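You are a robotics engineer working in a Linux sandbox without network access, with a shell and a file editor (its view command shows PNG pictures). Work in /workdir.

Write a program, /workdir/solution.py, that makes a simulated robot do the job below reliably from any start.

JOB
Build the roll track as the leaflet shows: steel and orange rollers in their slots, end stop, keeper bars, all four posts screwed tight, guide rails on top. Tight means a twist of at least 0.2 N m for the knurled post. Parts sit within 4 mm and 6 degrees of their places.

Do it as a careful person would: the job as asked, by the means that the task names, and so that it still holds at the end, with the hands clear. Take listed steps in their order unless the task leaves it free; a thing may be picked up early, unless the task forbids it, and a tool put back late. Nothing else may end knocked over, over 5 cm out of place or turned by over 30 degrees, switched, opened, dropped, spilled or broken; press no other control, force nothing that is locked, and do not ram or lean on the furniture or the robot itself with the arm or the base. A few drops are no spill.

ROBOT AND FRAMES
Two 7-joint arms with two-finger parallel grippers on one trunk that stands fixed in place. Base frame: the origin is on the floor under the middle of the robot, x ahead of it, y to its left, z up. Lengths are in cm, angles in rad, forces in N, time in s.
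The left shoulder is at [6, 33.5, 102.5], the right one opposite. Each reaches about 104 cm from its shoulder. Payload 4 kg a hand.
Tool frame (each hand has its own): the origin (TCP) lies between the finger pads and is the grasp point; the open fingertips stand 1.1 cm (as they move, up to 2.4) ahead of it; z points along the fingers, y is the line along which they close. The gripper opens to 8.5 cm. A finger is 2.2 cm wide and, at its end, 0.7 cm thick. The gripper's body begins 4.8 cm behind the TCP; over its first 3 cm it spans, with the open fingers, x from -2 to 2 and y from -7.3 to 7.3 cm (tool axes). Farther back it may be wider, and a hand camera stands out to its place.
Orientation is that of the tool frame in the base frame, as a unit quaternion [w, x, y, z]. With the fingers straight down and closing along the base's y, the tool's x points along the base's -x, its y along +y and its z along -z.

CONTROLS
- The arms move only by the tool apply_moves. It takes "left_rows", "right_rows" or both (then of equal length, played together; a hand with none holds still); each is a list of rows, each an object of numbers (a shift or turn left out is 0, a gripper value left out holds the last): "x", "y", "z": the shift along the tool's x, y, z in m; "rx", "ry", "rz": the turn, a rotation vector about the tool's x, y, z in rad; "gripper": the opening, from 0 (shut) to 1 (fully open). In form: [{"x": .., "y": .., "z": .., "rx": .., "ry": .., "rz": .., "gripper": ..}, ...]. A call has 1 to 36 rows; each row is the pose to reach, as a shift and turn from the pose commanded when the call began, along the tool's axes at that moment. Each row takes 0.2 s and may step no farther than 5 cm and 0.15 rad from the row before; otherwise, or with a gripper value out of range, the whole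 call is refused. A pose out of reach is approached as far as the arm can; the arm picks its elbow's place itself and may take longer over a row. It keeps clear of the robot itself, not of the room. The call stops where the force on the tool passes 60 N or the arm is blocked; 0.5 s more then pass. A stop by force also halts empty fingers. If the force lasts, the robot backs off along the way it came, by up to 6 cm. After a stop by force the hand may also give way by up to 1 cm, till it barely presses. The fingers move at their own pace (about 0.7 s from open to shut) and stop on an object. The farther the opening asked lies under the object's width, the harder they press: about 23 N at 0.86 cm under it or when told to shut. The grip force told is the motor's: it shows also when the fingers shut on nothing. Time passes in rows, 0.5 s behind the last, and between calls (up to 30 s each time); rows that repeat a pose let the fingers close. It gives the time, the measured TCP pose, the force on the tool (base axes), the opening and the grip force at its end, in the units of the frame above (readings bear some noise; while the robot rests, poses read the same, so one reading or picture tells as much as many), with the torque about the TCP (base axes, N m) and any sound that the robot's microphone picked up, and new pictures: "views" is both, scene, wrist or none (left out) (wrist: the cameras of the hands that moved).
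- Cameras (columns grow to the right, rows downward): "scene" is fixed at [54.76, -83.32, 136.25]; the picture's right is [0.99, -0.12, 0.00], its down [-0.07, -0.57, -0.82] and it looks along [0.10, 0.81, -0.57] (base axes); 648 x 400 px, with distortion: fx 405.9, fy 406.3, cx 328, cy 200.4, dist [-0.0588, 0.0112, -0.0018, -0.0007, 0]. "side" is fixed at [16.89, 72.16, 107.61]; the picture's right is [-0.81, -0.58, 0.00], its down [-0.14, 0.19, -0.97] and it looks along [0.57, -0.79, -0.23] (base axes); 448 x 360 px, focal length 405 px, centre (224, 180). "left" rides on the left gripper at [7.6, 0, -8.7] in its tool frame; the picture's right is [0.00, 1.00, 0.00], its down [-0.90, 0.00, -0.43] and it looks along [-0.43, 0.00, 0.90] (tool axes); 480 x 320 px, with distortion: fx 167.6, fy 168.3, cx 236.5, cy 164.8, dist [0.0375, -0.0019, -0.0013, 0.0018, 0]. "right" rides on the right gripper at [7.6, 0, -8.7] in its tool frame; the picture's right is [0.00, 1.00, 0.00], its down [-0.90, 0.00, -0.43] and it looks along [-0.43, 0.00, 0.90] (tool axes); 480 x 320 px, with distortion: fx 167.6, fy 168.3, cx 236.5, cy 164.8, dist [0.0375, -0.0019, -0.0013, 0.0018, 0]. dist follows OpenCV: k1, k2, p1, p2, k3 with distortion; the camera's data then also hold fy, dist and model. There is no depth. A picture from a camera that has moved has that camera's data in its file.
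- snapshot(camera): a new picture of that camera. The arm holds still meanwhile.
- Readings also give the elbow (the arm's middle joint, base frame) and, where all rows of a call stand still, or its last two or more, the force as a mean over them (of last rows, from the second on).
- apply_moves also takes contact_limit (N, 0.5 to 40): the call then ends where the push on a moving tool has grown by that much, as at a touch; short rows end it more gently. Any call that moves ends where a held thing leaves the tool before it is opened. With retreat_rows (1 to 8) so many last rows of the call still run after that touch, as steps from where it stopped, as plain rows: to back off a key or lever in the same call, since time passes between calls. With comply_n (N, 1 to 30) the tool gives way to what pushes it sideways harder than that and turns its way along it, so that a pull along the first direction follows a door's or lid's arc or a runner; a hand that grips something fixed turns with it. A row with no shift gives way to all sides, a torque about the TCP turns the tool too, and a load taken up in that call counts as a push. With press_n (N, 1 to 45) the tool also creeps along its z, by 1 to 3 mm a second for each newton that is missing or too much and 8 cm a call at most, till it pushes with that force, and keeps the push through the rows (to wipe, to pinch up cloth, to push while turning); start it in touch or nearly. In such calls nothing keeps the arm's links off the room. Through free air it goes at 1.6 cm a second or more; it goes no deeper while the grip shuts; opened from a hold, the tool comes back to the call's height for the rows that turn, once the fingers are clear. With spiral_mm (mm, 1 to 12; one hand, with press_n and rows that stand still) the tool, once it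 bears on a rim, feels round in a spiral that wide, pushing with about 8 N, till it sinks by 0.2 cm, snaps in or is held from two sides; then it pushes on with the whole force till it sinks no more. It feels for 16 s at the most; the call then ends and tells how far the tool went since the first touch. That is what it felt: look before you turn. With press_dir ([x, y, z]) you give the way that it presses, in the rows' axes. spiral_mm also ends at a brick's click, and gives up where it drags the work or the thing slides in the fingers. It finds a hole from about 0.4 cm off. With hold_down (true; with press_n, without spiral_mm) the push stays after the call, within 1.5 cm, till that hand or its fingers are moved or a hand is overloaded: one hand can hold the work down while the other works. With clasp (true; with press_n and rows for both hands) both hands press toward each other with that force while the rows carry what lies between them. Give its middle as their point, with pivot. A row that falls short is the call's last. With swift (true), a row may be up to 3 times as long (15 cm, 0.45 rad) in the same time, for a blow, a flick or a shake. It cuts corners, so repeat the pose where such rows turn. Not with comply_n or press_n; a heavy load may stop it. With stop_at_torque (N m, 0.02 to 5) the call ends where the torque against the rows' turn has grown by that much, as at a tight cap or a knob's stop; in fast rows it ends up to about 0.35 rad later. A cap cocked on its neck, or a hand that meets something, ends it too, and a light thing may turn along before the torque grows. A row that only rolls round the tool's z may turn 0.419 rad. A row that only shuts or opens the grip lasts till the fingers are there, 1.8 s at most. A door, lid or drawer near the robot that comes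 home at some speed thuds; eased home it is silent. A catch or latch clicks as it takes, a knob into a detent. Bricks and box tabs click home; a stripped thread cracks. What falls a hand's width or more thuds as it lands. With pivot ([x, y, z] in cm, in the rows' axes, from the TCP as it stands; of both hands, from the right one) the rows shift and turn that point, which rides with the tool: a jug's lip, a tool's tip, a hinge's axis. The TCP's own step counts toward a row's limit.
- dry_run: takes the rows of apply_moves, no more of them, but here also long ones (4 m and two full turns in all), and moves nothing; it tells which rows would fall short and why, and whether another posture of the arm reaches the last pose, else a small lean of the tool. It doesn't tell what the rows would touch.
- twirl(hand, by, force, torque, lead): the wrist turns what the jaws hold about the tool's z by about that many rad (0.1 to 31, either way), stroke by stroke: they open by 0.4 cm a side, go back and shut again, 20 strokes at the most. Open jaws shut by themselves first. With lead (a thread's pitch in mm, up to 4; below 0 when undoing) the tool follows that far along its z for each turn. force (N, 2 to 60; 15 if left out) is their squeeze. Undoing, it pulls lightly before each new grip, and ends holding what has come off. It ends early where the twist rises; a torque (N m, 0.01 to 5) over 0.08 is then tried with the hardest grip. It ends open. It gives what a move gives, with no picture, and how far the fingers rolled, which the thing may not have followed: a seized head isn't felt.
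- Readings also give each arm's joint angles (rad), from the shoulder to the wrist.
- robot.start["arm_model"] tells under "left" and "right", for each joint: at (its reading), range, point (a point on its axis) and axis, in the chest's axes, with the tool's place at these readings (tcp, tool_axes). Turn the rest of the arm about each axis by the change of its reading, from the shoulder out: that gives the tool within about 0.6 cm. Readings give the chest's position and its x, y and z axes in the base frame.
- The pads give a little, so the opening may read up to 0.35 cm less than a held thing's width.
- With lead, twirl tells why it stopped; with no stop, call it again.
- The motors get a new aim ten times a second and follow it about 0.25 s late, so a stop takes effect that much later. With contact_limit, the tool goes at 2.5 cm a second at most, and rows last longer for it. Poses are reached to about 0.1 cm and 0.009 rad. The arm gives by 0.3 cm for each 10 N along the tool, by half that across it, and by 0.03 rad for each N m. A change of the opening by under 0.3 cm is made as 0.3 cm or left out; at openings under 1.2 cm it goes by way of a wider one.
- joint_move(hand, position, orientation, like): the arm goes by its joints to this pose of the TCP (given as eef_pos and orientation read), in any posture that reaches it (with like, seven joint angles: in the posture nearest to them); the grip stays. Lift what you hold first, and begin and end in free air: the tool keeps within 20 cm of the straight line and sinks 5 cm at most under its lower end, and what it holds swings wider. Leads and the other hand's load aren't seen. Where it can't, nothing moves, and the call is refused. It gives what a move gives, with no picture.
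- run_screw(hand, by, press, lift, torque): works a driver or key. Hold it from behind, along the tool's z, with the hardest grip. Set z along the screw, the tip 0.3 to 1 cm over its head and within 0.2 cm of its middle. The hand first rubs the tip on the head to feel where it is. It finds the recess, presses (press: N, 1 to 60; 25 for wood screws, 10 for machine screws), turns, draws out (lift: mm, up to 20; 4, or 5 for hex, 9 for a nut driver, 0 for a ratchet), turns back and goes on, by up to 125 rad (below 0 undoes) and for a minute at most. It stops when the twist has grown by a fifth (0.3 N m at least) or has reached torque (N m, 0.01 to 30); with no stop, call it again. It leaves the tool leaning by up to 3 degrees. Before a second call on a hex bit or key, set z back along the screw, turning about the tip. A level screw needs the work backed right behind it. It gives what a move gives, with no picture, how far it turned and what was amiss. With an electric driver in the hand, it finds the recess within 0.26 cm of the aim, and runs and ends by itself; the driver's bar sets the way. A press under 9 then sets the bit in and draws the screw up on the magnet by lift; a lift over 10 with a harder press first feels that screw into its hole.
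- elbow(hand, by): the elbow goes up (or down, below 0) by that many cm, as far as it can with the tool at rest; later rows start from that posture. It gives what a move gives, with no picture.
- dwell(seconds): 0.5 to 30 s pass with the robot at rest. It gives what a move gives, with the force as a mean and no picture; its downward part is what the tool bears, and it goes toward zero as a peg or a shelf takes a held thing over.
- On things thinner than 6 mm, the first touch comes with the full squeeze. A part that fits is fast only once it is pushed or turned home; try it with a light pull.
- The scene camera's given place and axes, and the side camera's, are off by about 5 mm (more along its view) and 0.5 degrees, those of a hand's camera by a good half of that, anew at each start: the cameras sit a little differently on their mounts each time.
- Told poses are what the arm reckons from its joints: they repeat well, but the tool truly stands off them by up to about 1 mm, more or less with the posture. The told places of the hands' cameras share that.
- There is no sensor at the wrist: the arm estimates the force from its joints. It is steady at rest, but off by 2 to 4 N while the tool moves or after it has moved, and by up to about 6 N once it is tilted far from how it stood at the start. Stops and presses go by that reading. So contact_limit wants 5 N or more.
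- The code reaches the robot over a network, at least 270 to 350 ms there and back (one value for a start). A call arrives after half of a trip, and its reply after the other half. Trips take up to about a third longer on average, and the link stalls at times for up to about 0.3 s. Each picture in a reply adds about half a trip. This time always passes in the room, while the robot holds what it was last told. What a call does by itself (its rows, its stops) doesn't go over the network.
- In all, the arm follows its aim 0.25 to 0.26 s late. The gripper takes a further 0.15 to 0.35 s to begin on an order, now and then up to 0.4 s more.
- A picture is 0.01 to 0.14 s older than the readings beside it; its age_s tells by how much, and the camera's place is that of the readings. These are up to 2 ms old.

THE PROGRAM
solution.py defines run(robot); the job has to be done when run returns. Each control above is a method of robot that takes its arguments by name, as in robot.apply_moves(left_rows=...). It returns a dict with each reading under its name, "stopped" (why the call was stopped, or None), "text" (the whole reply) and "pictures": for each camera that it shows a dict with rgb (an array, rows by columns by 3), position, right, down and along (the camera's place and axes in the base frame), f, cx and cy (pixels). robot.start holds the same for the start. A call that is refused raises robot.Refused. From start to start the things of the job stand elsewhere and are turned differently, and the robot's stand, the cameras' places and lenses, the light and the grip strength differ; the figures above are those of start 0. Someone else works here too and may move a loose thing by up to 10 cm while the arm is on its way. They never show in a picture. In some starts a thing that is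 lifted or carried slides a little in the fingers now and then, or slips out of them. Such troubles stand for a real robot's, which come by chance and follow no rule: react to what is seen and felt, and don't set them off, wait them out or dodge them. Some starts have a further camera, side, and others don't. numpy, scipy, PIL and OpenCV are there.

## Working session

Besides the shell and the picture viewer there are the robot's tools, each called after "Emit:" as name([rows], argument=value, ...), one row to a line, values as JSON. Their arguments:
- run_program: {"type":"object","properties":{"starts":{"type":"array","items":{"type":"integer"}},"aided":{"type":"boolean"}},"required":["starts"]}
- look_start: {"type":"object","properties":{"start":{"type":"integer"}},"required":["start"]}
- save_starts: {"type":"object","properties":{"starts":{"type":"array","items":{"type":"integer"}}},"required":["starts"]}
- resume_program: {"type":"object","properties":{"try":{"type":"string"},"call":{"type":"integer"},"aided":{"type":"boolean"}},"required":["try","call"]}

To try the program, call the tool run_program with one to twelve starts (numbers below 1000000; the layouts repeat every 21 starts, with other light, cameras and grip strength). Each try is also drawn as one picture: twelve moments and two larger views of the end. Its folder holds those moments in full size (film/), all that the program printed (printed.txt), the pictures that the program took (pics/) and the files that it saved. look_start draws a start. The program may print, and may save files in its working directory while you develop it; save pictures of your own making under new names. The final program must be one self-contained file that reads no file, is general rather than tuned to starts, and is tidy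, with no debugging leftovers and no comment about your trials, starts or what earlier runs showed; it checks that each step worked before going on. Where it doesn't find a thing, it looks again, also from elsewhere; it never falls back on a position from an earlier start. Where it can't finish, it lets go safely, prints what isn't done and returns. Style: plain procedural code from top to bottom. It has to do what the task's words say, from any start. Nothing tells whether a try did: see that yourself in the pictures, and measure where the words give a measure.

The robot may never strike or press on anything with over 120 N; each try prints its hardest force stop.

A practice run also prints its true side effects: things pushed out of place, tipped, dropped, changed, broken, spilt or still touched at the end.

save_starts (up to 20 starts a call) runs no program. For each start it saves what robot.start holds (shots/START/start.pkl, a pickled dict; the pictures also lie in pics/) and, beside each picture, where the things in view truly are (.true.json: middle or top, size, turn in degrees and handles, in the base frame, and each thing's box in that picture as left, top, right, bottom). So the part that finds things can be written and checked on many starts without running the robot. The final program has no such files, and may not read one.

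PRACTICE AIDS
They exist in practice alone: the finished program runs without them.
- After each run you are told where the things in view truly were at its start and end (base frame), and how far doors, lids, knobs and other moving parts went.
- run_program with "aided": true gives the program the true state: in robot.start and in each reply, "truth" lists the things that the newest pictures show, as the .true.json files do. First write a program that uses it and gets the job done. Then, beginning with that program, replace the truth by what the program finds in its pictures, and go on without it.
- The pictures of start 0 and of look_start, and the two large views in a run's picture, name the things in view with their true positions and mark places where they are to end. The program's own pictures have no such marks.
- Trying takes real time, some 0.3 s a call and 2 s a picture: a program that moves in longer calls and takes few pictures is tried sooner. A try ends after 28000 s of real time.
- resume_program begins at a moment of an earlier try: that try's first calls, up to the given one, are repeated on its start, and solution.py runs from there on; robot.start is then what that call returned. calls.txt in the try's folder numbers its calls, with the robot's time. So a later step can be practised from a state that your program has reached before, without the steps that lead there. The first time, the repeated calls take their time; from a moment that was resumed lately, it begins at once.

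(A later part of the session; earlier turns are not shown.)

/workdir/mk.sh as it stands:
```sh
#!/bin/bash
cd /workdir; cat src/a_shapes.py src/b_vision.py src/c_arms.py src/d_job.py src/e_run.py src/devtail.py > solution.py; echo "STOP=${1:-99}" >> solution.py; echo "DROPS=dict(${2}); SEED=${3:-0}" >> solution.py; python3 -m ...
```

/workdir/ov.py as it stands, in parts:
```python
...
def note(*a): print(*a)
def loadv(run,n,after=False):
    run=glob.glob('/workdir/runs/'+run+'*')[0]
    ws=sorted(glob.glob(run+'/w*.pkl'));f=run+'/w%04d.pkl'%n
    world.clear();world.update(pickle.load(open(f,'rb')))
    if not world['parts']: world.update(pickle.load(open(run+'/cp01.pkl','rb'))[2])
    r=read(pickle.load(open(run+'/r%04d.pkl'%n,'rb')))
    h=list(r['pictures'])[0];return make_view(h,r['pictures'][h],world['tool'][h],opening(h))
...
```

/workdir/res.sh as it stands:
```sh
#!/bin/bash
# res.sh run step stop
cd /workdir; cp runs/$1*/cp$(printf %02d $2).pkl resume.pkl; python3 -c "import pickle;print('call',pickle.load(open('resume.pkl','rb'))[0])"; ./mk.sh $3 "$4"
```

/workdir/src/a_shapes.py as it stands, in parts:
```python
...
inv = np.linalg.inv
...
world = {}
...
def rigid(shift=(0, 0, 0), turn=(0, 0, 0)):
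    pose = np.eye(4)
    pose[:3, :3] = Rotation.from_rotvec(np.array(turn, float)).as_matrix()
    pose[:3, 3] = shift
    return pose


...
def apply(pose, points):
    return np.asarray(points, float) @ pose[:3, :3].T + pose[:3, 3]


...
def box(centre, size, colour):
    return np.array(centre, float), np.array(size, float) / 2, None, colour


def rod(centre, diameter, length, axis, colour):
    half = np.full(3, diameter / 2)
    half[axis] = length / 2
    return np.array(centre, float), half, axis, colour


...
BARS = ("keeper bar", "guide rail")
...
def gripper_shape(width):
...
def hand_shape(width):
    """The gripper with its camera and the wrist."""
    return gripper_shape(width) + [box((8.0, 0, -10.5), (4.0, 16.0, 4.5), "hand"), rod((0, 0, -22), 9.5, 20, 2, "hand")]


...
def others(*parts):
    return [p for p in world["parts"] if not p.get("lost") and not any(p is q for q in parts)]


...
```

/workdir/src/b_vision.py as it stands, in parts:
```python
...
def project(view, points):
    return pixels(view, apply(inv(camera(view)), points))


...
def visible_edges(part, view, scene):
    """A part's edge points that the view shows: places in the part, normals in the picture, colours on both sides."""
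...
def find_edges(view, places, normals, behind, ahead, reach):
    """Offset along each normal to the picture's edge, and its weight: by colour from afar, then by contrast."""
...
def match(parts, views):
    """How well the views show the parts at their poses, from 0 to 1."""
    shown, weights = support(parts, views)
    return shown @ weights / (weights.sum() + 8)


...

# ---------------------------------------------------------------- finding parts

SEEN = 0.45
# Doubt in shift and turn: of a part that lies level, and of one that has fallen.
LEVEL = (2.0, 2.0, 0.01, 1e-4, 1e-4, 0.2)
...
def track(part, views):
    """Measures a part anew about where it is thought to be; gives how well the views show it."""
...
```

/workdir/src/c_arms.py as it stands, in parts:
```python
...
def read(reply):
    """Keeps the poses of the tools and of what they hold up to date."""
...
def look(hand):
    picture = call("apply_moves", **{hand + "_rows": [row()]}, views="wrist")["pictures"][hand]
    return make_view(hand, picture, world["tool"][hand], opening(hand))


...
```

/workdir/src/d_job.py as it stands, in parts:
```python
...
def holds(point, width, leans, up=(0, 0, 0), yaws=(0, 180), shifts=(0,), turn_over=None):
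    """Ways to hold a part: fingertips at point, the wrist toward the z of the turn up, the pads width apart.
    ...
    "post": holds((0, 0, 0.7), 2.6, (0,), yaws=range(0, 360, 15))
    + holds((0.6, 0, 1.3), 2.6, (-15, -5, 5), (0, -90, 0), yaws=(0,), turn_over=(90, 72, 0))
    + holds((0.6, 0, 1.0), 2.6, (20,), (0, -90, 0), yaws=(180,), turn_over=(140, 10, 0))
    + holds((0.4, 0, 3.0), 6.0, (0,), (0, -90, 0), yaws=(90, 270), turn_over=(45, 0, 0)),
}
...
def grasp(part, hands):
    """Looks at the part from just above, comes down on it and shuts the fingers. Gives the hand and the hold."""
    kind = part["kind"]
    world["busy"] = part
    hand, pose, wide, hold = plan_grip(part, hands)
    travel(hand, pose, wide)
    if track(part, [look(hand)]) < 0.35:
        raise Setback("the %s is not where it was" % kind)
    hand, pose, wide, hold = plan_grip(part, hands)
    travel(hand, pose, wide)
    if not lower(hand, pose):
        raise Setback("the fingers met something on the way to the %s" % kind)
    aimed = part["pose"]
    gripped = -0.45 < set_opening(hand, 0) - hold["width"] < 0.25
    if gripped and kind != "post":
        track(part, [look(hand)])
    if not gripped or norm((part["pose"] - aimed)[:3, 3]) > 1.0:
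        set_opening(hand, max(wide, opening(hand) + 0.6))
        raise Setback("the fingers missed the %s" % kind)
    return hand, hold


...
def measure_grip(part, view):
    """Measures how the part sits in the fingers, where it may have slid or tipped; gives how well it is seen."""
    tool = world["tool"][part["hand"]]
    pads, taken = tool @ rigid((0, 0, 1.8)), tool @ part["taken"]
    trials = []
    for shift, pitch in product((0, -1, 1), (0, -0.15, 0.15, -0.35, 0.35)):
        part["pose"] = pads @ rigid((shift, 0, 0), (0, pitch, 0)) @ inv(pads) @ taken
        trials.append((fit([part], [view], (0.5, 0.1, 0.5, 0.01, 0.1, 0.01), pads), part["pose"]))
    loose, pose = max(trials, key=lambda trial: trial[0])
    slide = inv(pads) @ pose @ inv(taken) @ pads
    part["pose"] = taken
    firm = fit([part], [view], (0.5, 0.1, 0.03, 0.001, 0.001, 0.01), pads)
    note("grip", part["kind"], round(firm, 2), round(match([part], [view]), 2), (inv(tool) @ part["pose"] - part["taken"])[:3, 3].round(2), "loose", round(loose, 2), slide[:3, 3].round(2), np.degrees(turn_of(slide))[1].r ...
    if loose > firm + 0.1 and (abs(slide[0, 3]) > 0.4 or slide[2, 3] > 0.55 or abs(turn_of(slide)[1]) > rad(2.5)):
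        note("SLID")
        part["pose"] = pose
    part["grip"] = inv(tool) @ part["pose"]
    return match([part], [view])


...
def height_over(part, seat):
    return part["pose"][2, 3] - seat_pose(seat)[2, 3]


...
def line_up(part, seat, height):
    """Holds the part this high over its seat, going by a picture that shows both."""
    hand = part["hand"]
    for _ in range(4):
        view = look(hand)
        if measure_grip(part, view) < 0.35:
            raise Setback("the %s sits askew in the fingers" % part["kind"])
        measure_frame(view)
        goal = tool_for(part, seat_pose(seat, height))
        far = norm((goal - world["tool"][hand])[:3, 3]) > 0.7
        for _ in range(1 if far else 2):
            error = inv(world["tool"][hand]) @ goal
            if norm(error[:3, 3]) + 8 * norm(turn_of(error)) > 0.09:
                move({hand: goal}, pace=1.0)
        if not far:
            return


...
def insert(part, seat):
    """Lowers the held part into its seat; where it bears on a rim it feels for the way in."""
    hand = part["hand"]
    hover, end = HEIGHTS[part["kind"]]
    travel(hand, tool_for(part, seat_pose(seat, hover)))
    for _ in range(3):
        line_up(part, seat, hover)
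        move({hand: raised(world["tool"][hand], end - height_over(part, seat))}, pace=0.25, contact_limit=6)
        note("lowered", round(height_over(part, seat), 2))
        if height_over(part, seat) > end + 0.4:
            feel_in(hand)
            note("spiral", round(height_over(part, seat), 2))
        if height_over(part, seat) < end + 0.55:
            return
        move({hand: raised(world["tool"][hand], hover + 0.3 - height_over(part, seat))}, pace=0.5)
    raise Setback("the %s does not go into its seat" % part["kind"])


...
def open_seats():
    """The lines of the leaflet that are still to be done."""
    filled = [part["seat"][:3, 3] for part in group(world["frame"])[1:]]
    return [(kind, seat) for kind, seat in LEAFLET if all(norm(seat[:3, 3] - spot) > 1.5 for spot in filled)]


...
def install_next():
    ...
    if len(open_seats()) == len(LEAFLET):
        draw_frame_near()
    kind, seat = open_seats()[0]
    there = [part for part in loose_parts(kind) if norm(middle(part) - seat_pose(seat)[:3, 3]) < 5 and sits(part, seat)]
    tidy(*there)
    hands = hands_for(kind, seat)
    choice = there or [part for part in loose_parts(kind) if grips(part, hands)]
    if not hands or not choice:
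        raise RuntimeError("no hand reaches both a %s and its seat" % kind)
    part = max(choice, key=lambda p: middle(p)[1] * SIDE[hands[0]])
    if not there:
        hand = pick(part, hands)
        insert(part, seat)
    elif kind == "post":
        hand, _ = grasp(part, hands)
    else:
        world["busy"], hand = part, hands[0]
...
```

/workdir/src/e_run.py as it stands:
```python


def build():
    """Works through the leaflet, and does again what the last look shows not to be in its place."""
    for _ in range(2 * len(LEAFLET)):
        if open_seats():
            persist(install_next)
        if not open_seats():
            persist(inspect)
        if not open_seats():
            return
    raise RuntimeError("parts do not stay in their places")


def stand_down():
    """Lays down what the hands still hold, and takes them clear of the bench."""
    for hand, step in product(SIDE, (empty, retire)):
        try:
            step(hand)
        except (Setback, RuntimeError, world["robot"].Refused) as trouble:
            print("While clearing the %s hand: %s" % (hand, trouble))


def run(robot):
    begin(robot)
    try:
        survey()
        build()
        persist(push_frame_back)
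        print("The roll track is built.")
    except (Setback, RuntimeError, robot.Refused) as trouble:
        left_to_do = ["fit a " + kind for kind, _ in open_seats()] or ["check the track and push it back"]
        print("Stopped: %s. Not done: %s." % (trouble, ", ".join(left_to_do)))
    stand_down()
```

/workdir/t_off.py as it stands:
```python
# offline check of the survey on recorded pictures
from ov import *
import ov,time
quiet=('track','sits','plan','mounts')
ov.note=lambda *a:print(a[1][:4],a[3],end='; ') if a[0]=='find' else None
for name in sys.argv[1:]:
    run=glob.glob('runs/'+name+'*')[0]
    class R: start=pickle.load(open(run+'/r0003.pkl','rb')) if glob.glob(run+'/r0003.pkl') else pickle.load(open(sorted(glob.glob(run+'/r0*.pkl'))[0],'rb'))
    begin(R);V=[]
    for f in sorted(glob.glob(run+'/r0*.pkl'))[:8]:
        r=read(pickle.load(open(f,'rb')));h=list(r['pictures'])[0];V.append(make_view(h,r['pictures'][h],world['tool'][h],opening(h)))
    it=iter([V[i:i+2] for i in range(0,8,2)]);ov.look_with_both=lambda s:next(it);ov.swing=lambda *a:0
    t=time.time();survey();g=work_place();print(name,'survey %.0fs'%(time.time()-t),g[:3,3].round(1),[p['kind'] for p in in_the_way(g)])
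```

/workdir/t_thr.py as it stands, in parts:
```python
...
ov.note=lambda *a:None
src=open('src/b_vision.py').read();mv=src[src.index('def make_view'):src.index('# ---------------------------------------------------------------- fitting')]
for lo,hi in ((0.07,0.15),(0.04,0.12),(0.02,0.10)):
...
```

View /workdir/pics/a.png

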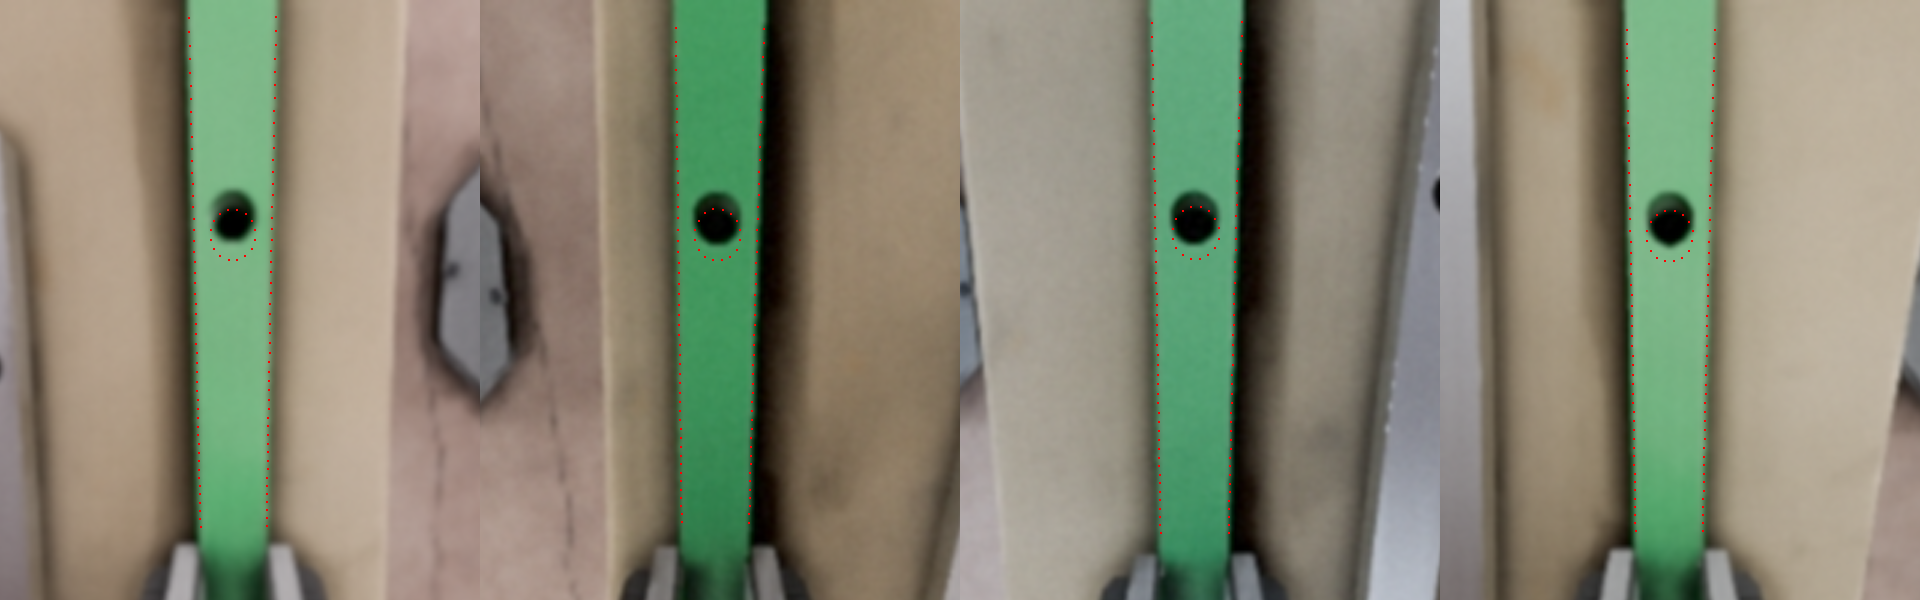

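```bash
cd /workdir && python3 - <<'E'
s=open('src/b_vision.py').read()
s=s.replace('''

# ---------------------------------------------------------------- finding parts
''','''

def go_by_holes(part, view):
    """Corrects a part along its length by its holes. Gives False where they should show and don't."""
    local, normals, behind, ahead = visible_edges(part, view, others())
    rim = (behind == "hole") | (ahead == "hole")
    if rim.sum() < 12:
        return True
    poses = [part["pose"] @ rigid((shift, 0, 0)) for shift in np.linspace(-1.5, 1.5, 61)]
    contrasts = [find_edges(view, project(view, apply(pose, local[rim])), normals[rim], None, None, 2)[1].mean()
                 for pose in poses]
    note("holes", part["kind"], rim.sum(), round(contrasts[30], 2), round(max(contrasts), 2), round(np.argmax(contrasts) * 0.05 - 1.5, 2))
    if max(contrasts) > max(contrasts[30] + 0.2, 0.45):
        part["pose"] = poses[np.argmax(contrasts)]
    return max(contrasts) > 0.35


# ---------------------------------------------------------------- finding parts
''')
open('src/b_vision.py','w').write(s)
E
cat > t_hole.py <<'E'
from ov import *
import ov,re
out=[]
ov.note=lambda *a:out.append('%s%s:%.2f/%.2f/%+.2f'%(a[1][0],tag,a[3],a[4],a[5])) if a[0]=='holes' else None
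for run in sorted(glob.glob('runs/01[5-7]*'))+['runs/014_start31','runs/014_start33']:
    L=open(run+'/log.txt').read().split('\n');out.clear()
    for i,l in enumerate(L):
        m=re.match(r" #(\d+) .*views.* w(\d\.\d+) ",l)
        if m and 0.5<float(m[2])<2.3:
            a=re.match('(along|track (guide|keeper|end))',L[i+1]) and ' n1 ' in L[i-1]; b=re.match('grip (guide|keeper|end)',L[i+1])
            if not (a or b): continue
            try: v=loadv(run.split('/')[1],int(m[1]))
            except Exception as e: continue
            p=world['busy']
            if p['kind'] not in BARS+('end stop',): continue
            tag=m[1]+('' if a else 'h')
            track(p,[v]) if a else measure_grip(p,v)
            go_by_holes(p,v)
    odd=[o for o in out if float(o.split('/')[1])<0.55 or abs(float(o.split('/')[2]))>0.11]
    print(run[5:],len(out),' '.join(odd))
E
time python3 t_hole.py
```

```text
015_start30 18 k64h:0.52/0.52/+0.00
015_start41 23 
015_start5 24 
016_start10 8 
016_start40 27 
016_start9 18 g51h:0.42/0.67/-0.15
017_start10 32 g536:0.03/0.04/-1.50 g540h:0.04/0.04/+1.10 g542h:0.03/0.04/+1.50
017_start33 18 
017_start9 18 
014_start31 4 g46:0.22/0.81/-0.35
014_start33 5 g21:0.25/0.89/+0.30
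real	1m7.886s
user	1m5.268s
sys	0m0.291s
```

```bash
cd /workdir && python3 - <<'E'
def sub(f,a,b):
    s=open(f).read(); assert s.count(a)==1,(f,a,s.count(a)); open(f,'w').write(s.replace(a,b))
d='src/d_job.py'
sub(d,'''        track(part, [look(hand)])
    if not gripped or''','''        view = look(hand)
        track(part, [view])
        gripped = go_by_holes(part, view)
    if not gripped or''')
sub(d,'''    part["grip"] = inv(tool) @ part["pose"]
    return match([part], [view])''','''    shown = go_by_holes(part, view)
    part["grip"] = inv(tool) @ part["pose"]
    return shown * match([part], [view])''')
sub(d,'''        if height_over(part, seat) < end + 0.55:''','''        if -0.8 < height_over(part, seat) < end + 0.55:''')
sub(d,'''    + holds((0.6, 0, 1.3), 2.6, (-15, -5, 5), (0, -90, 0), yaws=(0,), turn_over=(90, 72, 0))
    + holds((0.6, 0, 1.0), 2.6, (20,), (0, -90, 0), yaws=(180,), turn_over=(140, 10, 0))
    + holds((0.4, 0, 3.0), 6.0, (0,), (0, -90, 0), yaws=(90, 270), turn_over=(45, 0, 0)),''','''    + holds((0.6, 0, 1.2), 2.6, (-30, -15), (0, -90, 0), yaws=(0,), turn_over=(90, 58, 0))
    + holds((0.6, 0, 1.0), 2.6, (20,), (0, -90, 0), yaws=(180,), turn_over=(140, 10, 0)),''')
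sub('src/a_shapes.py','''    return gripper_shape(width) + [box((8.0, 0, -10.5), (4.0, 16.0, 4.5), "hand"), rod((0, 0, -22), 9.5, 20, 2, "hand")]''',
'''    return gripper_shape(width) + [box((8.0, 0, -10.5), (4.0, 16.0, 4.5), "hand"),
                                   rod((0, 0, -21), 13.0, 22, 2, "hand")]''')
E
python3 t_hold.py; grep -n 'post' runs/017_start33/log.txt | cut -c1-150 | head -70
```

```text
steel lr; steel lr; steel lr; orang lr; orang lr; end s lr; keepe lr; keepe lr; post l; post r; post lr; post lr; guide lr; guide lr; 
post 0 left -1.68 (90, 58, 0) park 58.0 55.0 up [-0.29  0.    0.96] low 0.0 twist -45
post 45 left -1.68 (90, 58, 0) park 58.0 55.0 up [-0.29  0.    0.96] low 0.0 twist -45
post 90 left -1.65 (140, 10, 0) park 62.0 58.0 up [-0.98 -0.    0.17] low 0.0 twist -95
post 135 left -1.67 (140, 10, 0) park 62.0 58.0 up [-0.98 -0.    0.17] low 0.0 twist -95
post 180 left -1.65 (140, 10, 0) park 62.0 58.0 up [-0.98 -0.    0.17] low -0.0 twist -95
post 225 left -1.71 (90, 58, 0) park 58.0 55.0 up [-0.03  0.    1.  ] low 0.0 twist -45
post 270 left -1.68 (90, 58, 0) park 58.0 55.0 up [-0.29 -0.    0.96] low 0.0 twist -45
post 315 left -1.69 (90, 58, 0) park 58.0 55.0 up [-0.29  0.    0.96] low 0.0 twist -45
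keeper bar 0 left -1.67 (0, 5, 50) park 66.0 50.0 up [0.03 0.65 0.76] low 0.02 twist 45
keeper bar 45 left -1.65 (0, 5, 50) park 66.0 50.0 up [0.03 0.65 0.76] low 0.02 twist 45
keeper bar 90 left -1.67 (0, 5, 50) park 66.0 50.0 up [-0.03  0.65 -0.76] low 0.02 twist 45
keeper bar 135 left -1.69 (0, 5, 50) park 66.0 50.0 up [-0.03  0.65 -0.76] low 0.02 twist 45
keeper bar 180 left -1.68 (0, 5, 50) park 66.0 50.0 up [-0.03  0.65 -0.76] low 0.02 twist 45
keeper bar 225 left -1.66 (0, 5, 50) park 66.0 50.0 up [0.03 0.65 0.76] low 0.02 twist 45
keeper bar 270 left -1.68 (0, 5, 50) park 66.0 50.0 up [0.03 0.65 0.76] low 0.02 twist 45
keeper bar 315 left -1.69 (0, 5, 50) park 66.0 50.0 up [0.03 0.65 0.76] low 0.02 twist 45
guide rail 0 left -1.67 (0, 5, 50) park 66.0 50.0 up [0.03 0.65 0.76] low 0.01 twist 45
guide rail 45 left -1.65 (0, 5, 50) park 66.0 50.0 up [0.03 0.65 0.76] low 0.01 twist 45
guide rail 90 left -1.67 (0, 5, 50) park 66.0 50.0 up [-0.03  0.65 -0.76] low 0.01 twist 45
guide rail 135 left -1.69 (0, 5, 50) park 66.0 50.0 up [-0.03  0.65 -0.76] low 0.01 twist 45
guide rail 180 left -1.68 (0, 5, 50) park 66.0 50.0 up [-0.03  0.65 -0.76] low 0.01 twist 45
guide rail 225 left -1.67 (0, 5, 50) park 66.0 50.0 up [0.03 0.65 0.76] low 0.01 twist 45
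guide rail 270 left -1.68 (0, 5, 50) park 66.0 50.0 up [0.03 0.65 0.76] low 0.01 twist 45
guide rail 315 left -1.69 (0, 5, 50) park 66.0 50.0 up [0.03 0.65 0.76] low 0.01 twist 45
end stop 0 left -1.69 (90, 70, 0) park 60.0 50.0 up [1. 0. 0.] low 0.0 twist -45
end stop 45 left -1.67 (90, 70, 0) park 60.0 50.0 up [ 1.  0. -0.] low 0.0 twist -45
end stop 90 left -1.69 (90, 70, 0) park 60.0 50.0 up [-1.  0. -0.] low 0.0 twist -45
end stop 135 left -1.73 (90, 70, 0) park 60.0 50.0 up [-1.  0. -0.] low 0.0 twist -45
end stop 180 left -1.74 (90, 70, 0) park 60.0 50.0 up [-1.  0. -0.] low 0.0 twist -45
end stop 225 left -1.74 (90, 70, 0) park 60.0 50.0 up [1. 0. 0.] low 0.0 twist -45
end stop 270 left -1.74 (90, 70, 0) park 60.0 50.0 up [1. 0. 0.] low 0.0 twist -45
end stop 315 left -1.73 (90, 70, 0) park 60.0 50.0 up [ 1.  0. -0.] low 0.0 twist -45
end stop 0 NONE
end stop 45 left -1.71 (90, 70, 0) park 58.0 51.0 up [ 0. -0.  1.] low 0.0 twist -45
end stop 90 left -1.74 (90, 70, 0) park 58.0 51.0 up [-0.  0. -1.] low 0.0 twist -45
end stop 135 left -1.76 (90, 70, 0) park 58.0 51.0 up [-0.  0. -1.] low 0.0 twist -45
end stop 180 left -1.74 (90, 70, 0) park 58.0 51.0 up [-0.  0. -1.] low 0.0 twist -45
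end stop 225 left -1.71 (90, 70, 0) park 58.0 51.0 up [ 0. -0.  1.] low 0.0 twist -45
end stop 270 left -1.69 (90, 70, 0) park 58.0 51.0 up [ 0. -0.  1.] low 0.0 twist -45
end stop 315 left -1.69 (90, 70, 0) park 58.0 51.0 up [ 0. -0.  1.] low 0.0 twist -45
26:find post 4 2.07 [ 61.64 -31.33  77.  ] [ 0. -0.  1.] -5
27:find post 4 1.97 [62.63 36.05 77.  ] [0. 0. 1.] 0
28:find post 4 1.93 [ 57.01 -33.54  77.  ] [ 0. -0.  1.] 9
29:find post 4 1.91 [57.42 32.96 77.  ] [0. 0. 1.] 1
123:track post 0.59 [-0.05 -0.06 -0.  ] -0.02
124:track post 0.87 [ 0.02  0.06 -0.  ] 0.0
209:track post 0.75 [ 0.15  0.68 -0.  ] -0.05
210:track post 0.9 [0.08 0.04 0.  ] -0.03
211:track post 0.74 [ 0.21  0.62 -0.  ] 0.0
212:track post 0.82 [ 0.09 -0.01  0.  ] -0.03
369:track post 0.91 [-0.09 -0.05  0.  ] 0.55
370:track post 0.86 [-0.16 -0.07 -0.  ] 0.01
437:track post 0.82 [-0.03 -0.63  0.  ] 1.02
438:track post 0.81 [-0.11 -0.57  0.  ] -2.22
544:== step 9 install_next ['post'] after call 332
545:plan post left -1.54 4.2 [62.64 36.11 77.05] -15 None
548:track post 0.66 [-0.04 -0.02 -0.  ] -0.03
549:plan post left -1.54 4.2 [62.6  36.08 77.05] -15 None
556:DROP TEST post 0.48 [65.9 22.4 87.3]
559:SETBACK the post slipped out of the fingers
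567:find post 70 1.82 [70.78 27.28 75.46] [-0.99 -0.12  0.02] -31
568:track post 0.86 [0.02 0.02 0.  ] 0.08
569:track post 0.92 [0.13 0.08 0.  ] -0.0
570:plan post left -1.38 7.6 [70.66 27.39 76.88] -43 (45, 0, 0)
573:track post 0.79 [-0.03  0.05  0.  ] -0.87
574:plan post left -1.38 7.6 [70.66 27.41 76.88] -44 (45, 0, 0)
582:grip post 0.62 0.72 [-0.02 -0.04 -0.  ] loose 0.62 [-0.02 -0.04  0.1 ] 8.6
587:SETBACK the post does not yet lie as it should
594:find post 70 1.94 [60.18 54.29 75.08] [-0.98 -0.01 -0.19] -132
596:track post 0.94 [ 0.01  0.   -0.  ] 0.06
597:track post 0.9 [-0.06 -0.08  0.  ] -0.01
598:plan post left -1.74 7.6 [60.37 54.5  76.49] -45 (45, 0, 0)
601:track post 0.85 [0.02 0.01 0.  ] -0.46
602:plan post left -1.74 7.6 [60.4  54.48 76.49] -45 (45, 0, 0)
609:SETBACK the post slipped out of the fingers
616:find post 70 1.93 [60.73 54.73 75.15] [-0.98 -0.01 -0.22] -134
618:track post 0.94 [0. 0. 0.] 0.02
619:track post 0.89 [-0.02 -0.   -0.  ] 0.01
620:plan post left -1.74 7.6 [60.94 54.96 76.55] -46 (45, 0, 0)
623:track post 0.88 [ 0.09  0.04 -0.  ] -0.08
624:plan post left -1.74 7.6 [61.04 55.   76.55] -46 (45, 0, 0)
632:grip post 0.59 0.73 [ 0.02 -0.05  0.  ] loose 0.59 [ 0.1  -0.06  0.01] 20.4
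635:SETBACK the post slipped out of the fingers
643:find post 69 1.53 [56.   57.37 75.03] [-0.94 -0.1  -0.34] 163
647:track post 0.77 [-0. -0. -0.] 0.13
648:track post 0.89 [ 0.01 -0.03  0.  ] -0.0
649:plan post left -1.8 4.2 [55.72 57.78 76.96] -36 (90, 72, 0)
652:track post 0.71 [ 0.25 -0.1  -0.  ] -1.15
653:plan post left -1.8 4.2 [55.94 57.64 76.96] -37 (90, 72, 0)
660:SETBACK the post slipped out of the fingers
668:find post 70 1.94 [57.43 57.43 75.1 ] [-0.95  0.22 -0.21] 96
670:track post 0.89 [-0.   -0.01 -0.  ] 0.27
671:track post 0.9 [0.02 0.06 0.  ] -0.01
672:plan post left -1.79 4.2 [56.29 57.75 77.07] -34 (90, 72, 0)
675:track post 0.76 [ 0.06 -0.05 -0.  ] -0.73
676:plan post left -1.79 4.2 [56.34 57.68 77.07] -35 (90, 72, 0)
684:grip post 0.52 0.77 [-0.07  0.06  0.02] loose 0.53 [-0.07  0.06  0.13] 1.9
690:SETBACK the post does not yet lie as it should
697:find post 69 1.98 [58.02 51.87 77.  ] [0. 0. 1.] 0
699:track post 0.93 [-0.   -0.01  0.  ] 0.24
700:track post 0.89 [ 0.03 -0.03  0.  ] -0.0
701:plan post left -1.76 4.2 [58.02 51.86 77.06] -45 None
704:track post 0.77 [-0.05  0.02 -0.  ] -0.02
705:plan post left -1.76 4.2 [57.98 51.88 77.06] -45 None
713:grip post 0.43 0.85 [ 0.1  -0.01  0.02] loose 0.56 [ 0.04 -0.01  0.02] -3.1
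718:grip post 0.43 0.88 [ 0.11 -0.01  0.02] loose 0.49 [ 0.05 -0.    0.04] -1.9
740:track post 0.8 [-0.05  0.03 -0.  ] -0.01
741:sits post 0.06 [0. 0.]
742:== step 10 install_next ['post'] after call 457
743:plan post right -1.58 4.2 [ 57.11 -33.5   77.06] 52 None
```

```bash
cd /workdir && python3 - <<'E'
def sub(f,a,b):
    s=open(f).read(); assert s.count(a)==1,(f,a,s.count(a)); open(f,'w').write(s.replace(a,b))
sub('src/e_run.py','''["fit a " + kind for kind, _ in open_seats()] or ["check the track and push it back"]''','''[kind for kind, _ in open_seats()] or ["checking the track and pushing it back"]''')
sub('src/d_job.py','''"no hand reaches both a %s and its seat"''','''"no hand reaches both the %s and its seat"''')
E
./res.sh 017_start33 9 13 "post=1"; python3 t_off.py 017_start9 017_start33 017_start10 015_start5 015_start41 016_start40 014_start58 014_start61 2>&1 | cut -c1-260
```

```text
call 332
fram 1.65; keep 2.14; keep 2.4; guid 2.17; guid 2.37; stee 2.05; stee 2.11; stee 2.04; oran 2.19; oran 2.18; end  2.43; post 2.1; post 2.03; post 2.11; post 2.29; 017_start9 survey 17s [61.  0. 74.] ['keeper bar', 'keeper bar', 'guide rail', 'guide rail']
fram 1.9; keep 2.56; keep 2.3; guid 2.4; guid 2.4; stee 2.22; stee 2.18; stee 2.19; oran 2.24; oran 2.25; end  2.54; post 2.01; post 2.3; post 2.18; post 1.96; 017_start33 survey 17s [61.  -0.9 74.1] ['keeper bar', 'keeper bar', 'guide rail', 'guide rail']
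fram 1.27; keep 1.66; keep 1.25; guid 1.78; guid 1.46; stee 1.86; stee 1.81; stee 1.77; oran 2.15; oran 2.06; end  2.35; post 2.29; post 2.1; post 1.96; post 1.88; 017_start10 survey 22s [61.  -0.1 74. ] ['keeper bar', 'keeper bar', 'guide rail', 'guide rail']
fram 1.58; keep 1.85; keep 1.82; guid 1.89; guid 1.77; stee 2.16; stee 1.93; stee 1.88; oran 2.29; oran 2.21; end  2.65; post 2.18; post 2.17; post 2.19; post 2.33; 015_start5 survey 21s [61.  -0.2 74. ] ['keeper bar', 'keeper bar', 'guide rail', 'guide rail']
fram 1.33; keep 1.99; keep 1.75; guid 1.94; guid 1.84; stee 2.19; stee 2.06; stee 2.02; oran 2.17; oran 2.2; end  2.72; post 2.14; post 2.36; post 2.01; post 2.03; 015_start41 survey 20s [61.   0.8 74. ] ['keeper bar', 'keeper bar', 'guide rail', 'guide rail']
fram 1.08; keep 1.37; keep 1.26; guid 1.46; guid 1.33; stee 2.0; stee 1.91; stee 1.88; oran 2.29; oran 2.01; end  2.34; post 2.04; post 2.17; post 1.93; post 1.88; 016_start40 survey 20s [60.8 -0.7 74. ] ['keeper bar', 'keeper bar', 'guide rail', 'guide rail']
fram 1.49; keep 2.03; keep 1.72; guid 2.06; guid 1.85; stee 2.2; stee 2.14; stee 1.88; oran 2.15; oran 2.16; end  2.67; post 2.3; post 2.22; post 1.99; post 1.85; 014_start58 survey 20s [60.8  1.  74. ] ['keeper bar', 'keeper bar', 'guide rail', 'guide rail']
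fram 1.23; keep 1.66; keep 1.39; guid 1.69; guid 1.69; stee 2.07; stee 1.98; stee 1.97; oran 2.05; oran 1.92; end  2.4; post 2.31; post 1.99; post 1.93; post 1.73; 014_start61 survey 24s [61.  -0.6 74. ] ['keeper bar', 'keeper bar', 'guide rail', 'guide rail']
```

Emit:
resume_program(try="017_start33", call=332)

```text
start 33: the program ran to its end; ended at 1381 s after 129 calls; force stops 0; side effects: none; picture: runs/018_start33/film.png
truly, at the start (base frame, cm): track frame middle [78.9, -0.9, 77.3], turned -90.0 degrees; steel roller middle [75.4, 19.6, 76.4], turned -94.0 degrees; steel roller middle [74.0, -30.9, 76.4], turned -94.0 degrees; rubber brake roller middle [76.4, 33.6, 76.4], turned -94.0 degrees; steel roller middle [74.4, -23.9, 76.4], turned -94.0 degrees; rubber brake roller middle [75.9, 26.6, 76.4], turned -94.0 degrees; end stop middle [67.6, -37.6, 76.5], turned -78.0 degrees; keeper bar middle [61.2, 13.9, 74.4], turned -95.0 degrees; guide rail middle [56.3, 14.5, 74.6], turned -90.0 degrees; keeper bar middle [60.4, -13.4, 74.4], turned -93.0 degrees; guide rail middle [53.9, -13.1, 74.6], turned -88.0 degrees; knurled post middle [57.4, 32.8, 77.0], turned -75.0 degrees; knurled post middle [57.1, -33.4, 77.0], turned -94.0 degrees; knurled post middle [62.6, 36.0, 77.0], turned -107.0 degrees; knurled post middle [61.6, -31.3, 77.0], turned -91.0 degrees; short roller rack middle [74.2, -27.2, 74.5], turned -94.0 degrees
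truly, at the end (base frame, cm): track frame middle [62.1, -1.5, 77.3], turned -92.0 degrees; steel roller middle [62.4, 10.7, 78.0], turned -92.0 degrees; steel roller middle [62.0, -5.5, 78.0], turned -92.0 degrees; rubber brake roller middle [61.8, -10.9, 78.0], turned -92.0 degrees; steel roller middle [62.3, 5.3, 78.0], turned -92.0 degrees; rubber brake roller middle [62.2, -0.1, 78.0], turned -91.0 degrees; end stop middle [61.7, -15.3, 79.5], turned -92.0 degrees; keeper bar middle [55.0, 0.1, 78.9], turned -92.0 degrees; guide rail middle [66.0, 60.9, 74.6], turned 0.0 degrees; keeper bar middle [69.2, -0.4, 78.9], turned -92.0 degrees; guide rail middle [66.0, -60.0, 74.6], turned 180.0 degrees; knurled post middle [57.4, 32.8, 77.0], turned -75.0 degrees; knurled post middle [58.0, 54.7, 77.0], turned 101.0 degrees; knurled post middle [69.4, 7.8, 82.4], turned 172.0 degrees; knurled post middle [60.6, -53.2, 75.0], turned 50.0 degrees; short roller rack middle [74.2, -27.5, 74.5], turned -94.0 degrees
Stopped: the post is out of reach. Not done: post, post, post, guide rail, guide rail.
```

```bash
cd /workdir && cut -c1-170 runs/018_start33/log.txt | grep -v 'track \(steel\|orange\|keeper\|guide\|end\|frame\)' | grep -v "^ #.*apply_moves  " | head -150
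```

```text
== step 9 install_next ['post'] after call 332
plan post left -1.54 4.2 [62.64 36.11 77.05] -15 None
 #334 834s apply_moves {'views': 'wrist'} l n1 [62.49, 36.1, 86.73] F[-0.1, -0.4, 0.7] w4.20 J0.3,0.5 
track post 0.86 [-0.1  -0.04 -0.  ] -0.17
plan post left -1.54 4.2 [62.54 36.07 77.05] -15 None
 #336 841s apply_moves {'contact_limit': 8} l n20 [62.47, 36.04, 77.0] F[0.6, -0.7, 0.0] w4.20 J0.3,0.5 
 #338 844s apply_moves {'contact_limit': 15} l n3 [62.53, 36.02, 78.07] F[-0.4, 0.1, -1.5] w2.60 J0.3,0.5 
DROP TEST post 1.0 [69.4  7.8 87.2]
SETBACK the post slipped out of the fingers
 #344 859s apply_moves {'views': 'wrist'} l n1 [61.11, -4.09, 94.95] F[-1.1, -1.4, 0.0] w8.53 J0.5,-0.5 
 #346 863s apply_moves {'views': 'wrist'} l n1 [53.17, 13.81, 94.95] F[-0.6, -1.2, -1.4] w8.53 J0.5,-0.3 
 #348 868s apply_moves {'views': 'wrist'} l n1 [62.03, 22.2, 94.94] F[0.0, 1.4, 0.0] w8.53 J-0.1,1.6 
find post 70 1.8 [69.5   7.87 82.97] [0.01 0.01 1.  ] 1
track post 0.85 [-0.01  0.02 -0.  ] -0.05
track post 0.94 [0. 0. 0.] -2.51
track post 0.83 [-0.02 -0.05 -0.  ] 0.01
track post 0.92 [0.13 0.11 0.  ] 0.0
sits post 0.04 [0.45 0.45]
plan post left -1.2 4.2 [69.5   7.87 83.02] -47 None
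 #350 889s apply_moves {'views': 'wrist'} l n1 [69.5, 7.84, 90.61] F[-0.8, 0.8, 0.3] w4.20 J0.2,0.5 
track post 0.87 [-0.01 -0.04  0.  ] 0.24
plan post left -1.2 4.2 [69.49  7.83 83.02] -47 None
 #352 897s apply_moves {'contact_limit': 8} l n16 [69.43, 7.89, 82.99] F[-0.4, 1.7, 1.1] w4.20 J0.2,0.5 
 #354 962s twirl {'by': 15.0, 'lead': 1.0, 'force': 30, 'torque': 0.35} l n0 [69.44, 7.9, 82.72] F[0.3, -0.2, -0.2] w3.93 J-0.4,2.7 
   TEXT fingers rolled: 14.992 | strokes: 6
 #356 964s apply_moves {'contact_limit': 8} l n2 [69.45, 7.94, 82.53] F[0.5, 0.2, -0.1] w3.93 J-0.4,2.7 
 #357 1027s twirl {'by': 15.0, 'lead': 1.0, 'force': 30, 'torque': 0.35} l n0 [69.46, 7.93, 82.42] F[-0.2, 1.5, 0.3] w3.93 J-0.5,2.7 
   TEXT fingers rolled: 12.566 | strokes: 5
 #359 1030s apply_moves {'contact_limit': 8} l n2 [69.45, 7.91, 82.52] F[0.0, 1.7, 0.3] w3.93 J-0.5,2.7 
turned 27.558 1
 #362 1038s apply_moves {'stop_at_torque': 0.45} l n7 [69.43, 7.92, 82.54] F[0.9, 0.2, -0.1] w2.60 J-0.1,0.6 
 #365 1043s apply_moves {'views': 'wrist'} l n1 [69.42, 7.97, 90.55] F[1.0, -0.6, 0.0] w3.99 J-0.1,0.6 
frame 0.76 [-0.02 -0.03 -0.05] -0.18
track post 0.85 [-0.01 -0.06 -0.  ] -0.0
sits post 0.02 [0.05 0.05]
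== step 10 install_next ['post'] after call 365
plan post right -1.58 4.2 [ 57.09 -33.54  77.06] 52 None
 #368 1053s apply_moves {'views': 'wrist'} r n1 [57.06, -33.53, 90.05] F[-0.8, -1.7, 2.2] w4.24 J0.2,1.0 
track post 0.81 [-0.02  0.04 -0.  ] -0.03
plan post right -1.58 4.2 [ 57.07 -33.5   77.06] 52 None
 #370 1061s apply_moves {'contact_limit': 8} r n27 [57.0, -33.46, 77.0] F[-1.7, 0.2, 1.6] w4.24 J0.2,1.0 
 #372 1065s apply_moves {'contact_limit': 15} r n3 [57.08, -33.43, 78.09] F[-2.2, -0.4, 1.4] w2.60 J0.2,1.0 
DROP TEST post 0.79 [ 66.6 -13.7  90.7]
SETBACK the post slipped out of the fingers
 #378 1078s apply_moves {'views': 'wrist'} r n1 [58.24, -1.74, 94.95] F[-3.9, -1.7, 0.0] w8.53 J0.5,-0.5 
 #380 1082s apply_moves {'views': 'wrist'} r n1 [50.3, -19.78, 94.98] F[-2.4, -0.9, 0.0] w8.53 J0.5,-0.2 
 #382 1088s apply_moves {'views': 'wrist'} r n1 [61.98, -28.04, 94.97] F[-0.7, -0.4, 2.3] w8.53 J-0.0,1.7 
find post 106 1.9 [ 66.83 -10.02  80.46] [-0.92  0.01 -0.38] -93
track post 0.91 [-0.04 -0.07  0.  ] 0.59
track post 0.92 [ 0.  0. -0.] -0.02
sits post 4.91 [2.12 2.12]
plan post left -0.62 4.2 [ 66.84 -10.5   82.4 ] -91 (140, 10, 0)
 #385 1117s apply_moves {'views': 'wrist'} l n1 [66.89, -10.5, 90.45] F[-0.4, 2.2, -0.6] w4.33 J-0.5,1.4 
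track post 0.81 [ 0.15  0.15 -0.  ] 0.31
plan post left -0.58 4.2 [ 66.98 -10.35  82.4 ] -90 (140, 10, 0)
 #387 1123s apply_moves {'contact_limit': 8} l n16 [66.89, -10.36, 82.37] F[-0.9, 2.3, -1.1] w4.33 J-0.5,1.4 
 #389 1127s apply_moves {'contact_limit': 15} l n3 [66.9, -10.4, 83.37] F[-1.2, 1.7, -2.2] w2.60 J-0.5,1.4 
 #392 1138s apply_moves {'views': 'wrist'} l n1 [58.88, 53.13, 90.95] F[-0.1, 1.8, -0.8] w2.60 J-0.5,2.6 
grip post 0.52 0.87 [-0.06  0.06 -0.  ] loose 0.66 [-0.13  0.06  0.06] 5.3
SLID
 #393 1145s apply_moves {'contact_limit': 6} l n28 [58.71, 52.95, 77.37] F[-1.8, 1.1, 3.0] w2.60 J-0.4,2.6 
SETBACK the post does not yet lie as it should
 #399 1158s apply_moves {'views': 'wrist'} l n1 [51.5, 32.1, 94.92] F[0.0, -0.6, 0.5] w8.53 J0.2,0.1 
 #401 1162s apply_moves {'views': 'wrist'} l n1 [43.62, 49.99, 95.06] F[-1.5, -1.0, 0.0] w8.53 J0.2,0.9 
 #403 1168s apply_moves {'views': 'wrist'} l n1 [57.98, 58.2, 94.9] F[-1.2, 0.6, -0.9] w8.53 J-0.1,2.1 
find post 106 1.96 [60.3  54.41 75.04] [-0.98 -0.03 -0.2 ] -134
track post 0.94 [-0.    0.01  0.  ] -0.06
track post 0.89 [-0.08 -0.13  0.  ] -0.0
plan post left -1.74 4.2 [59.63 53.94 76.92] 38 (90, 58, 0)
 #405 1187s apply_moves {'views': 'wrist'} l n1 [59.6, 53.95, 90.42] F[-0.1, 2.9, -1.0] w4.20 J0.1,-0.2 
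track post 0.87 [ 0.03  0.01 -0.  ] -0.44
plan post left -1.74 4.2 [59.67 53.94 76.92] 37 (90, 58, 0)
 #407 1195s apply_moves {'contact_limit': 8} l n27 [59.63, 53.92, 76.98] F[-0.2, 2.4, 0.5] w4.20 J-0.0,-0.2 
 #409 1198s apply_moves {'contact_limit': 15} l n3 [59.69, 53.93, 78.03] F[-0.5, 2.1, -0.3] w2.60 J-0.0,-0.2 
 #412 1210s apply_moves {'views': 'wrist'} l n1 [58.09, 56.13, 90.41] F[-2.9, 2.6, -1.6] w2.60 J-0.9,2.0 
grip post 0.56 0.88 [-0.01  0.02  0.02] loose 0.67 [0.09 0.01 0.01] 2.9
SLID
 #413 1217s apply_moves {'contact_limit': 6} l n28 [57.96, 56.06, 76.65] F[-2.6, 2.5, 3.8] w2.60 J-0.8,2.1 
SETBACK the post does not yet lie as it should
 #418 1229s apply_moves {'views': 'wrist'} l n1 [49.67, 32.21, 95.13] F[0.2, -1.3, 1.2] w8.53 J-0.2,-0.1 
 #420 1233s apply_moves {'views': 'wrist'} l n1 [41.57, 49.95, 94.96] F[0.0, -1.0, 0.3] w8.53 J-0.1,0.8 
 #422 1238s apply_moves {'views': 'wrist'} l n1 [56.02, 58.25, 94.88] F[0.0, 0.4, -0.8] w8.53 J-0.3,2.1 
find post 105 2.09 [58.03 54.84 77.  ] [0. 0. 1.] 0
track post 0.93 [-0.01 -0.    0.  ] 0.08
track post 0.9 [ 0.02 -0.05  0.  ] 0.0
plan post right -1.52 4.2 [ 61.66 -31.4   77.06] 41 None
 #425 1254s apply_moves {'views': 'wrist'} r n1 [61.71, -31.38, 90.12] F[-0.8, -1.0, 0.5] w4.24 J0.2,0.8 
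track post 0.81 [-0.02  0.1  -0.  ] -0.24
plan post right -1.52 4.2 [ 61.65 -31.31  77.06] 41 None
 #427 1262s apply_moves {'contact_limit': 8} r n27 [61.62, -31.34, 77.04] F[-2.2, 1.1, 0.1] w4.24 J0.2,0.8 
 #429 1265s apply_moves {'contact_limit': 15} r n3 [61.68, -31.35, 78.08] F[-1.2, -1.9, -1.4] w2.56 J0.2,0.8 
   TEXT stopped in row 9 (right hand): the held thing left the tool; the commanded pose is now the measured one
SETBACK the post slipped out of the fingers
 #432 1272s apply_moves {'views': 'wrist'} r n1 [53.38, -19.23, 94.95] F[-1.3, -2.9, -0.7] w8.53 J0.5,-0.2 
 #434 1275s apply_moves {'views': 'wrist'} r n1 [45.29, -37.27, 95.02] F[-3.3, -2.2, -0.8] w8.53 J0.5,0.4 
 #436 1281s apply_moves {'views': 'wrist'} r n1 [59.67, -45.53, 94.99] F[-2.5, -1.3, 0.7] w8.53 J0.1,2.1 
find post 106 2.06 [ 55.11 -30.45  75.26] [-0.98  0.   -0.22] -8
track post 0.93 [ 0. -0.  0.] -0.01
plan post right -1.48 4.2 [ 55.92 -30.54  77.09] -7 (140, 10, 0)
 #438 1300s apply_moves {'views': 'wrist'} r n1 [55.95, -30.62, 90.36] F[-1.1, -1.6, -1.0] w4.20 J0.6,0.6 
track post 0.85 [-0.04 -0.05 -0.  ] -0.03
plan post right -1.48 4.2 [ 55.88 -30.59  77.09] -7 (140, 10, 0)
 #440 1308s apply_moves {'contact_limit': 8} r n27 [55.94, -30.66, 77.07] F[-1.9, -2.9, -0.3] w4.20 J-0.2,0.5 
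 #442 1310s apply_moves {'contact_limit': 15} r n3 [55.89, -30.62, 78.06] F[-2.7, -1.0, -3.8] w2.60 J-0.2,0.5 
 #446 1323s apply_moves {'views': 'wrist'} r n1 [58.95, -51.95, 90.94] F[-2.2, -0.9, 1.0] w2.60 J-0.2,2.8 
grip post 0.56 0.87 [-0.19  0.09  0.01] loose 0.57 [-0.23  0.08  0.02] 0.7
 #447 1330s apply_moves {'contact_limit': 6} r n28 [58.73, -51.96, 77.42] F[-1.0, -0.6, 3.1] w2.60 J-0.2,2.8 stopped in row 28 (right hand): the forc
 #448 1332s apply_moves {'contact_limit': 6} r n2 [58.74, -51.96, 77.41] F[-2.0, -0.6, 6.4] w2.60 J-0.2,2.8 
SETBACK the post does not yet lie as it should
 #454 1346s apply_moves {'views': 'wrist'} r n1 [51.7, -31.91, 94.8] F[-3.3, -2.4, 0.3] w8.53 J0.5,0.2 
 #456 1349s apply_moves {'views': 'wrist'} r n1 [43.79, -50.08, 95.02] F[-2.6, -0.9, -0.6] w8.48 J0.5,1.0 
 #458 1355s apply_moves {'views': 'wrist'} r n1 [58.04, -58.19, 94.9] F[-2.5, -2.2, 0.9] w8.48 J0.2,2.2 
find post 80 1.71 [ 60.6  -53.2   75.15] [-0.97  0.02 -0.23] 131
track post 0.92 [ 0.01 -0.04  0.  ] 0.67
plan post right -1.72 4.2 [ 60.04 -52.73  77.06] -42 (90, 58, 0)
 #460 1376s apply_moves {'views': 'wrist'} r n1 [59.95, -52.71, 90.37] F[-1.4, -0.1, 2.5] w4.20 J-0.2,-0.4 
track post 0.88 [ 0.08 -0.1  -0.  ] 0.14
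```

```bash
cd /workdir && tail -8 runs/018_start33/log.txt | cut -c1-200; python3 ov.py 018_start33 460 412
```

```text
find post 80 1.71 [ 60.6  -53.2   75.15] [-0.97  0.02 -0.23] 131
track guide rail 0.97 [0.01 0.02 0.01] -0.03
track post 0.92 [ 0.01 -0.04  0.  ] 0.67
plan post right -1.72 4.2 [ 60.04 -52.73  77.06] -42 (90, 58, 0)
 #459 1375s apply_moves  r n25 [59.94, -52.72, 90.34] F[-1.3, -0.2, 2.5] w4.20 J-0.2,-0.4 
 #460 1376s apply_moves {'views': 'wrist'} r n1 [59.95, -52.71, 90.37] F[-1.4, -0.1, 2.5] w4.20 J-0.2,-0.4 
track post 0.88 [ 0.08 -0.1  -0.  ] 0.14
 #461 1381s apply_moves  r n18 [47.96, -42.28, 99.07] F[-2.5, 0.0, 0.1] w4.20 J-0.7,0.9 
```

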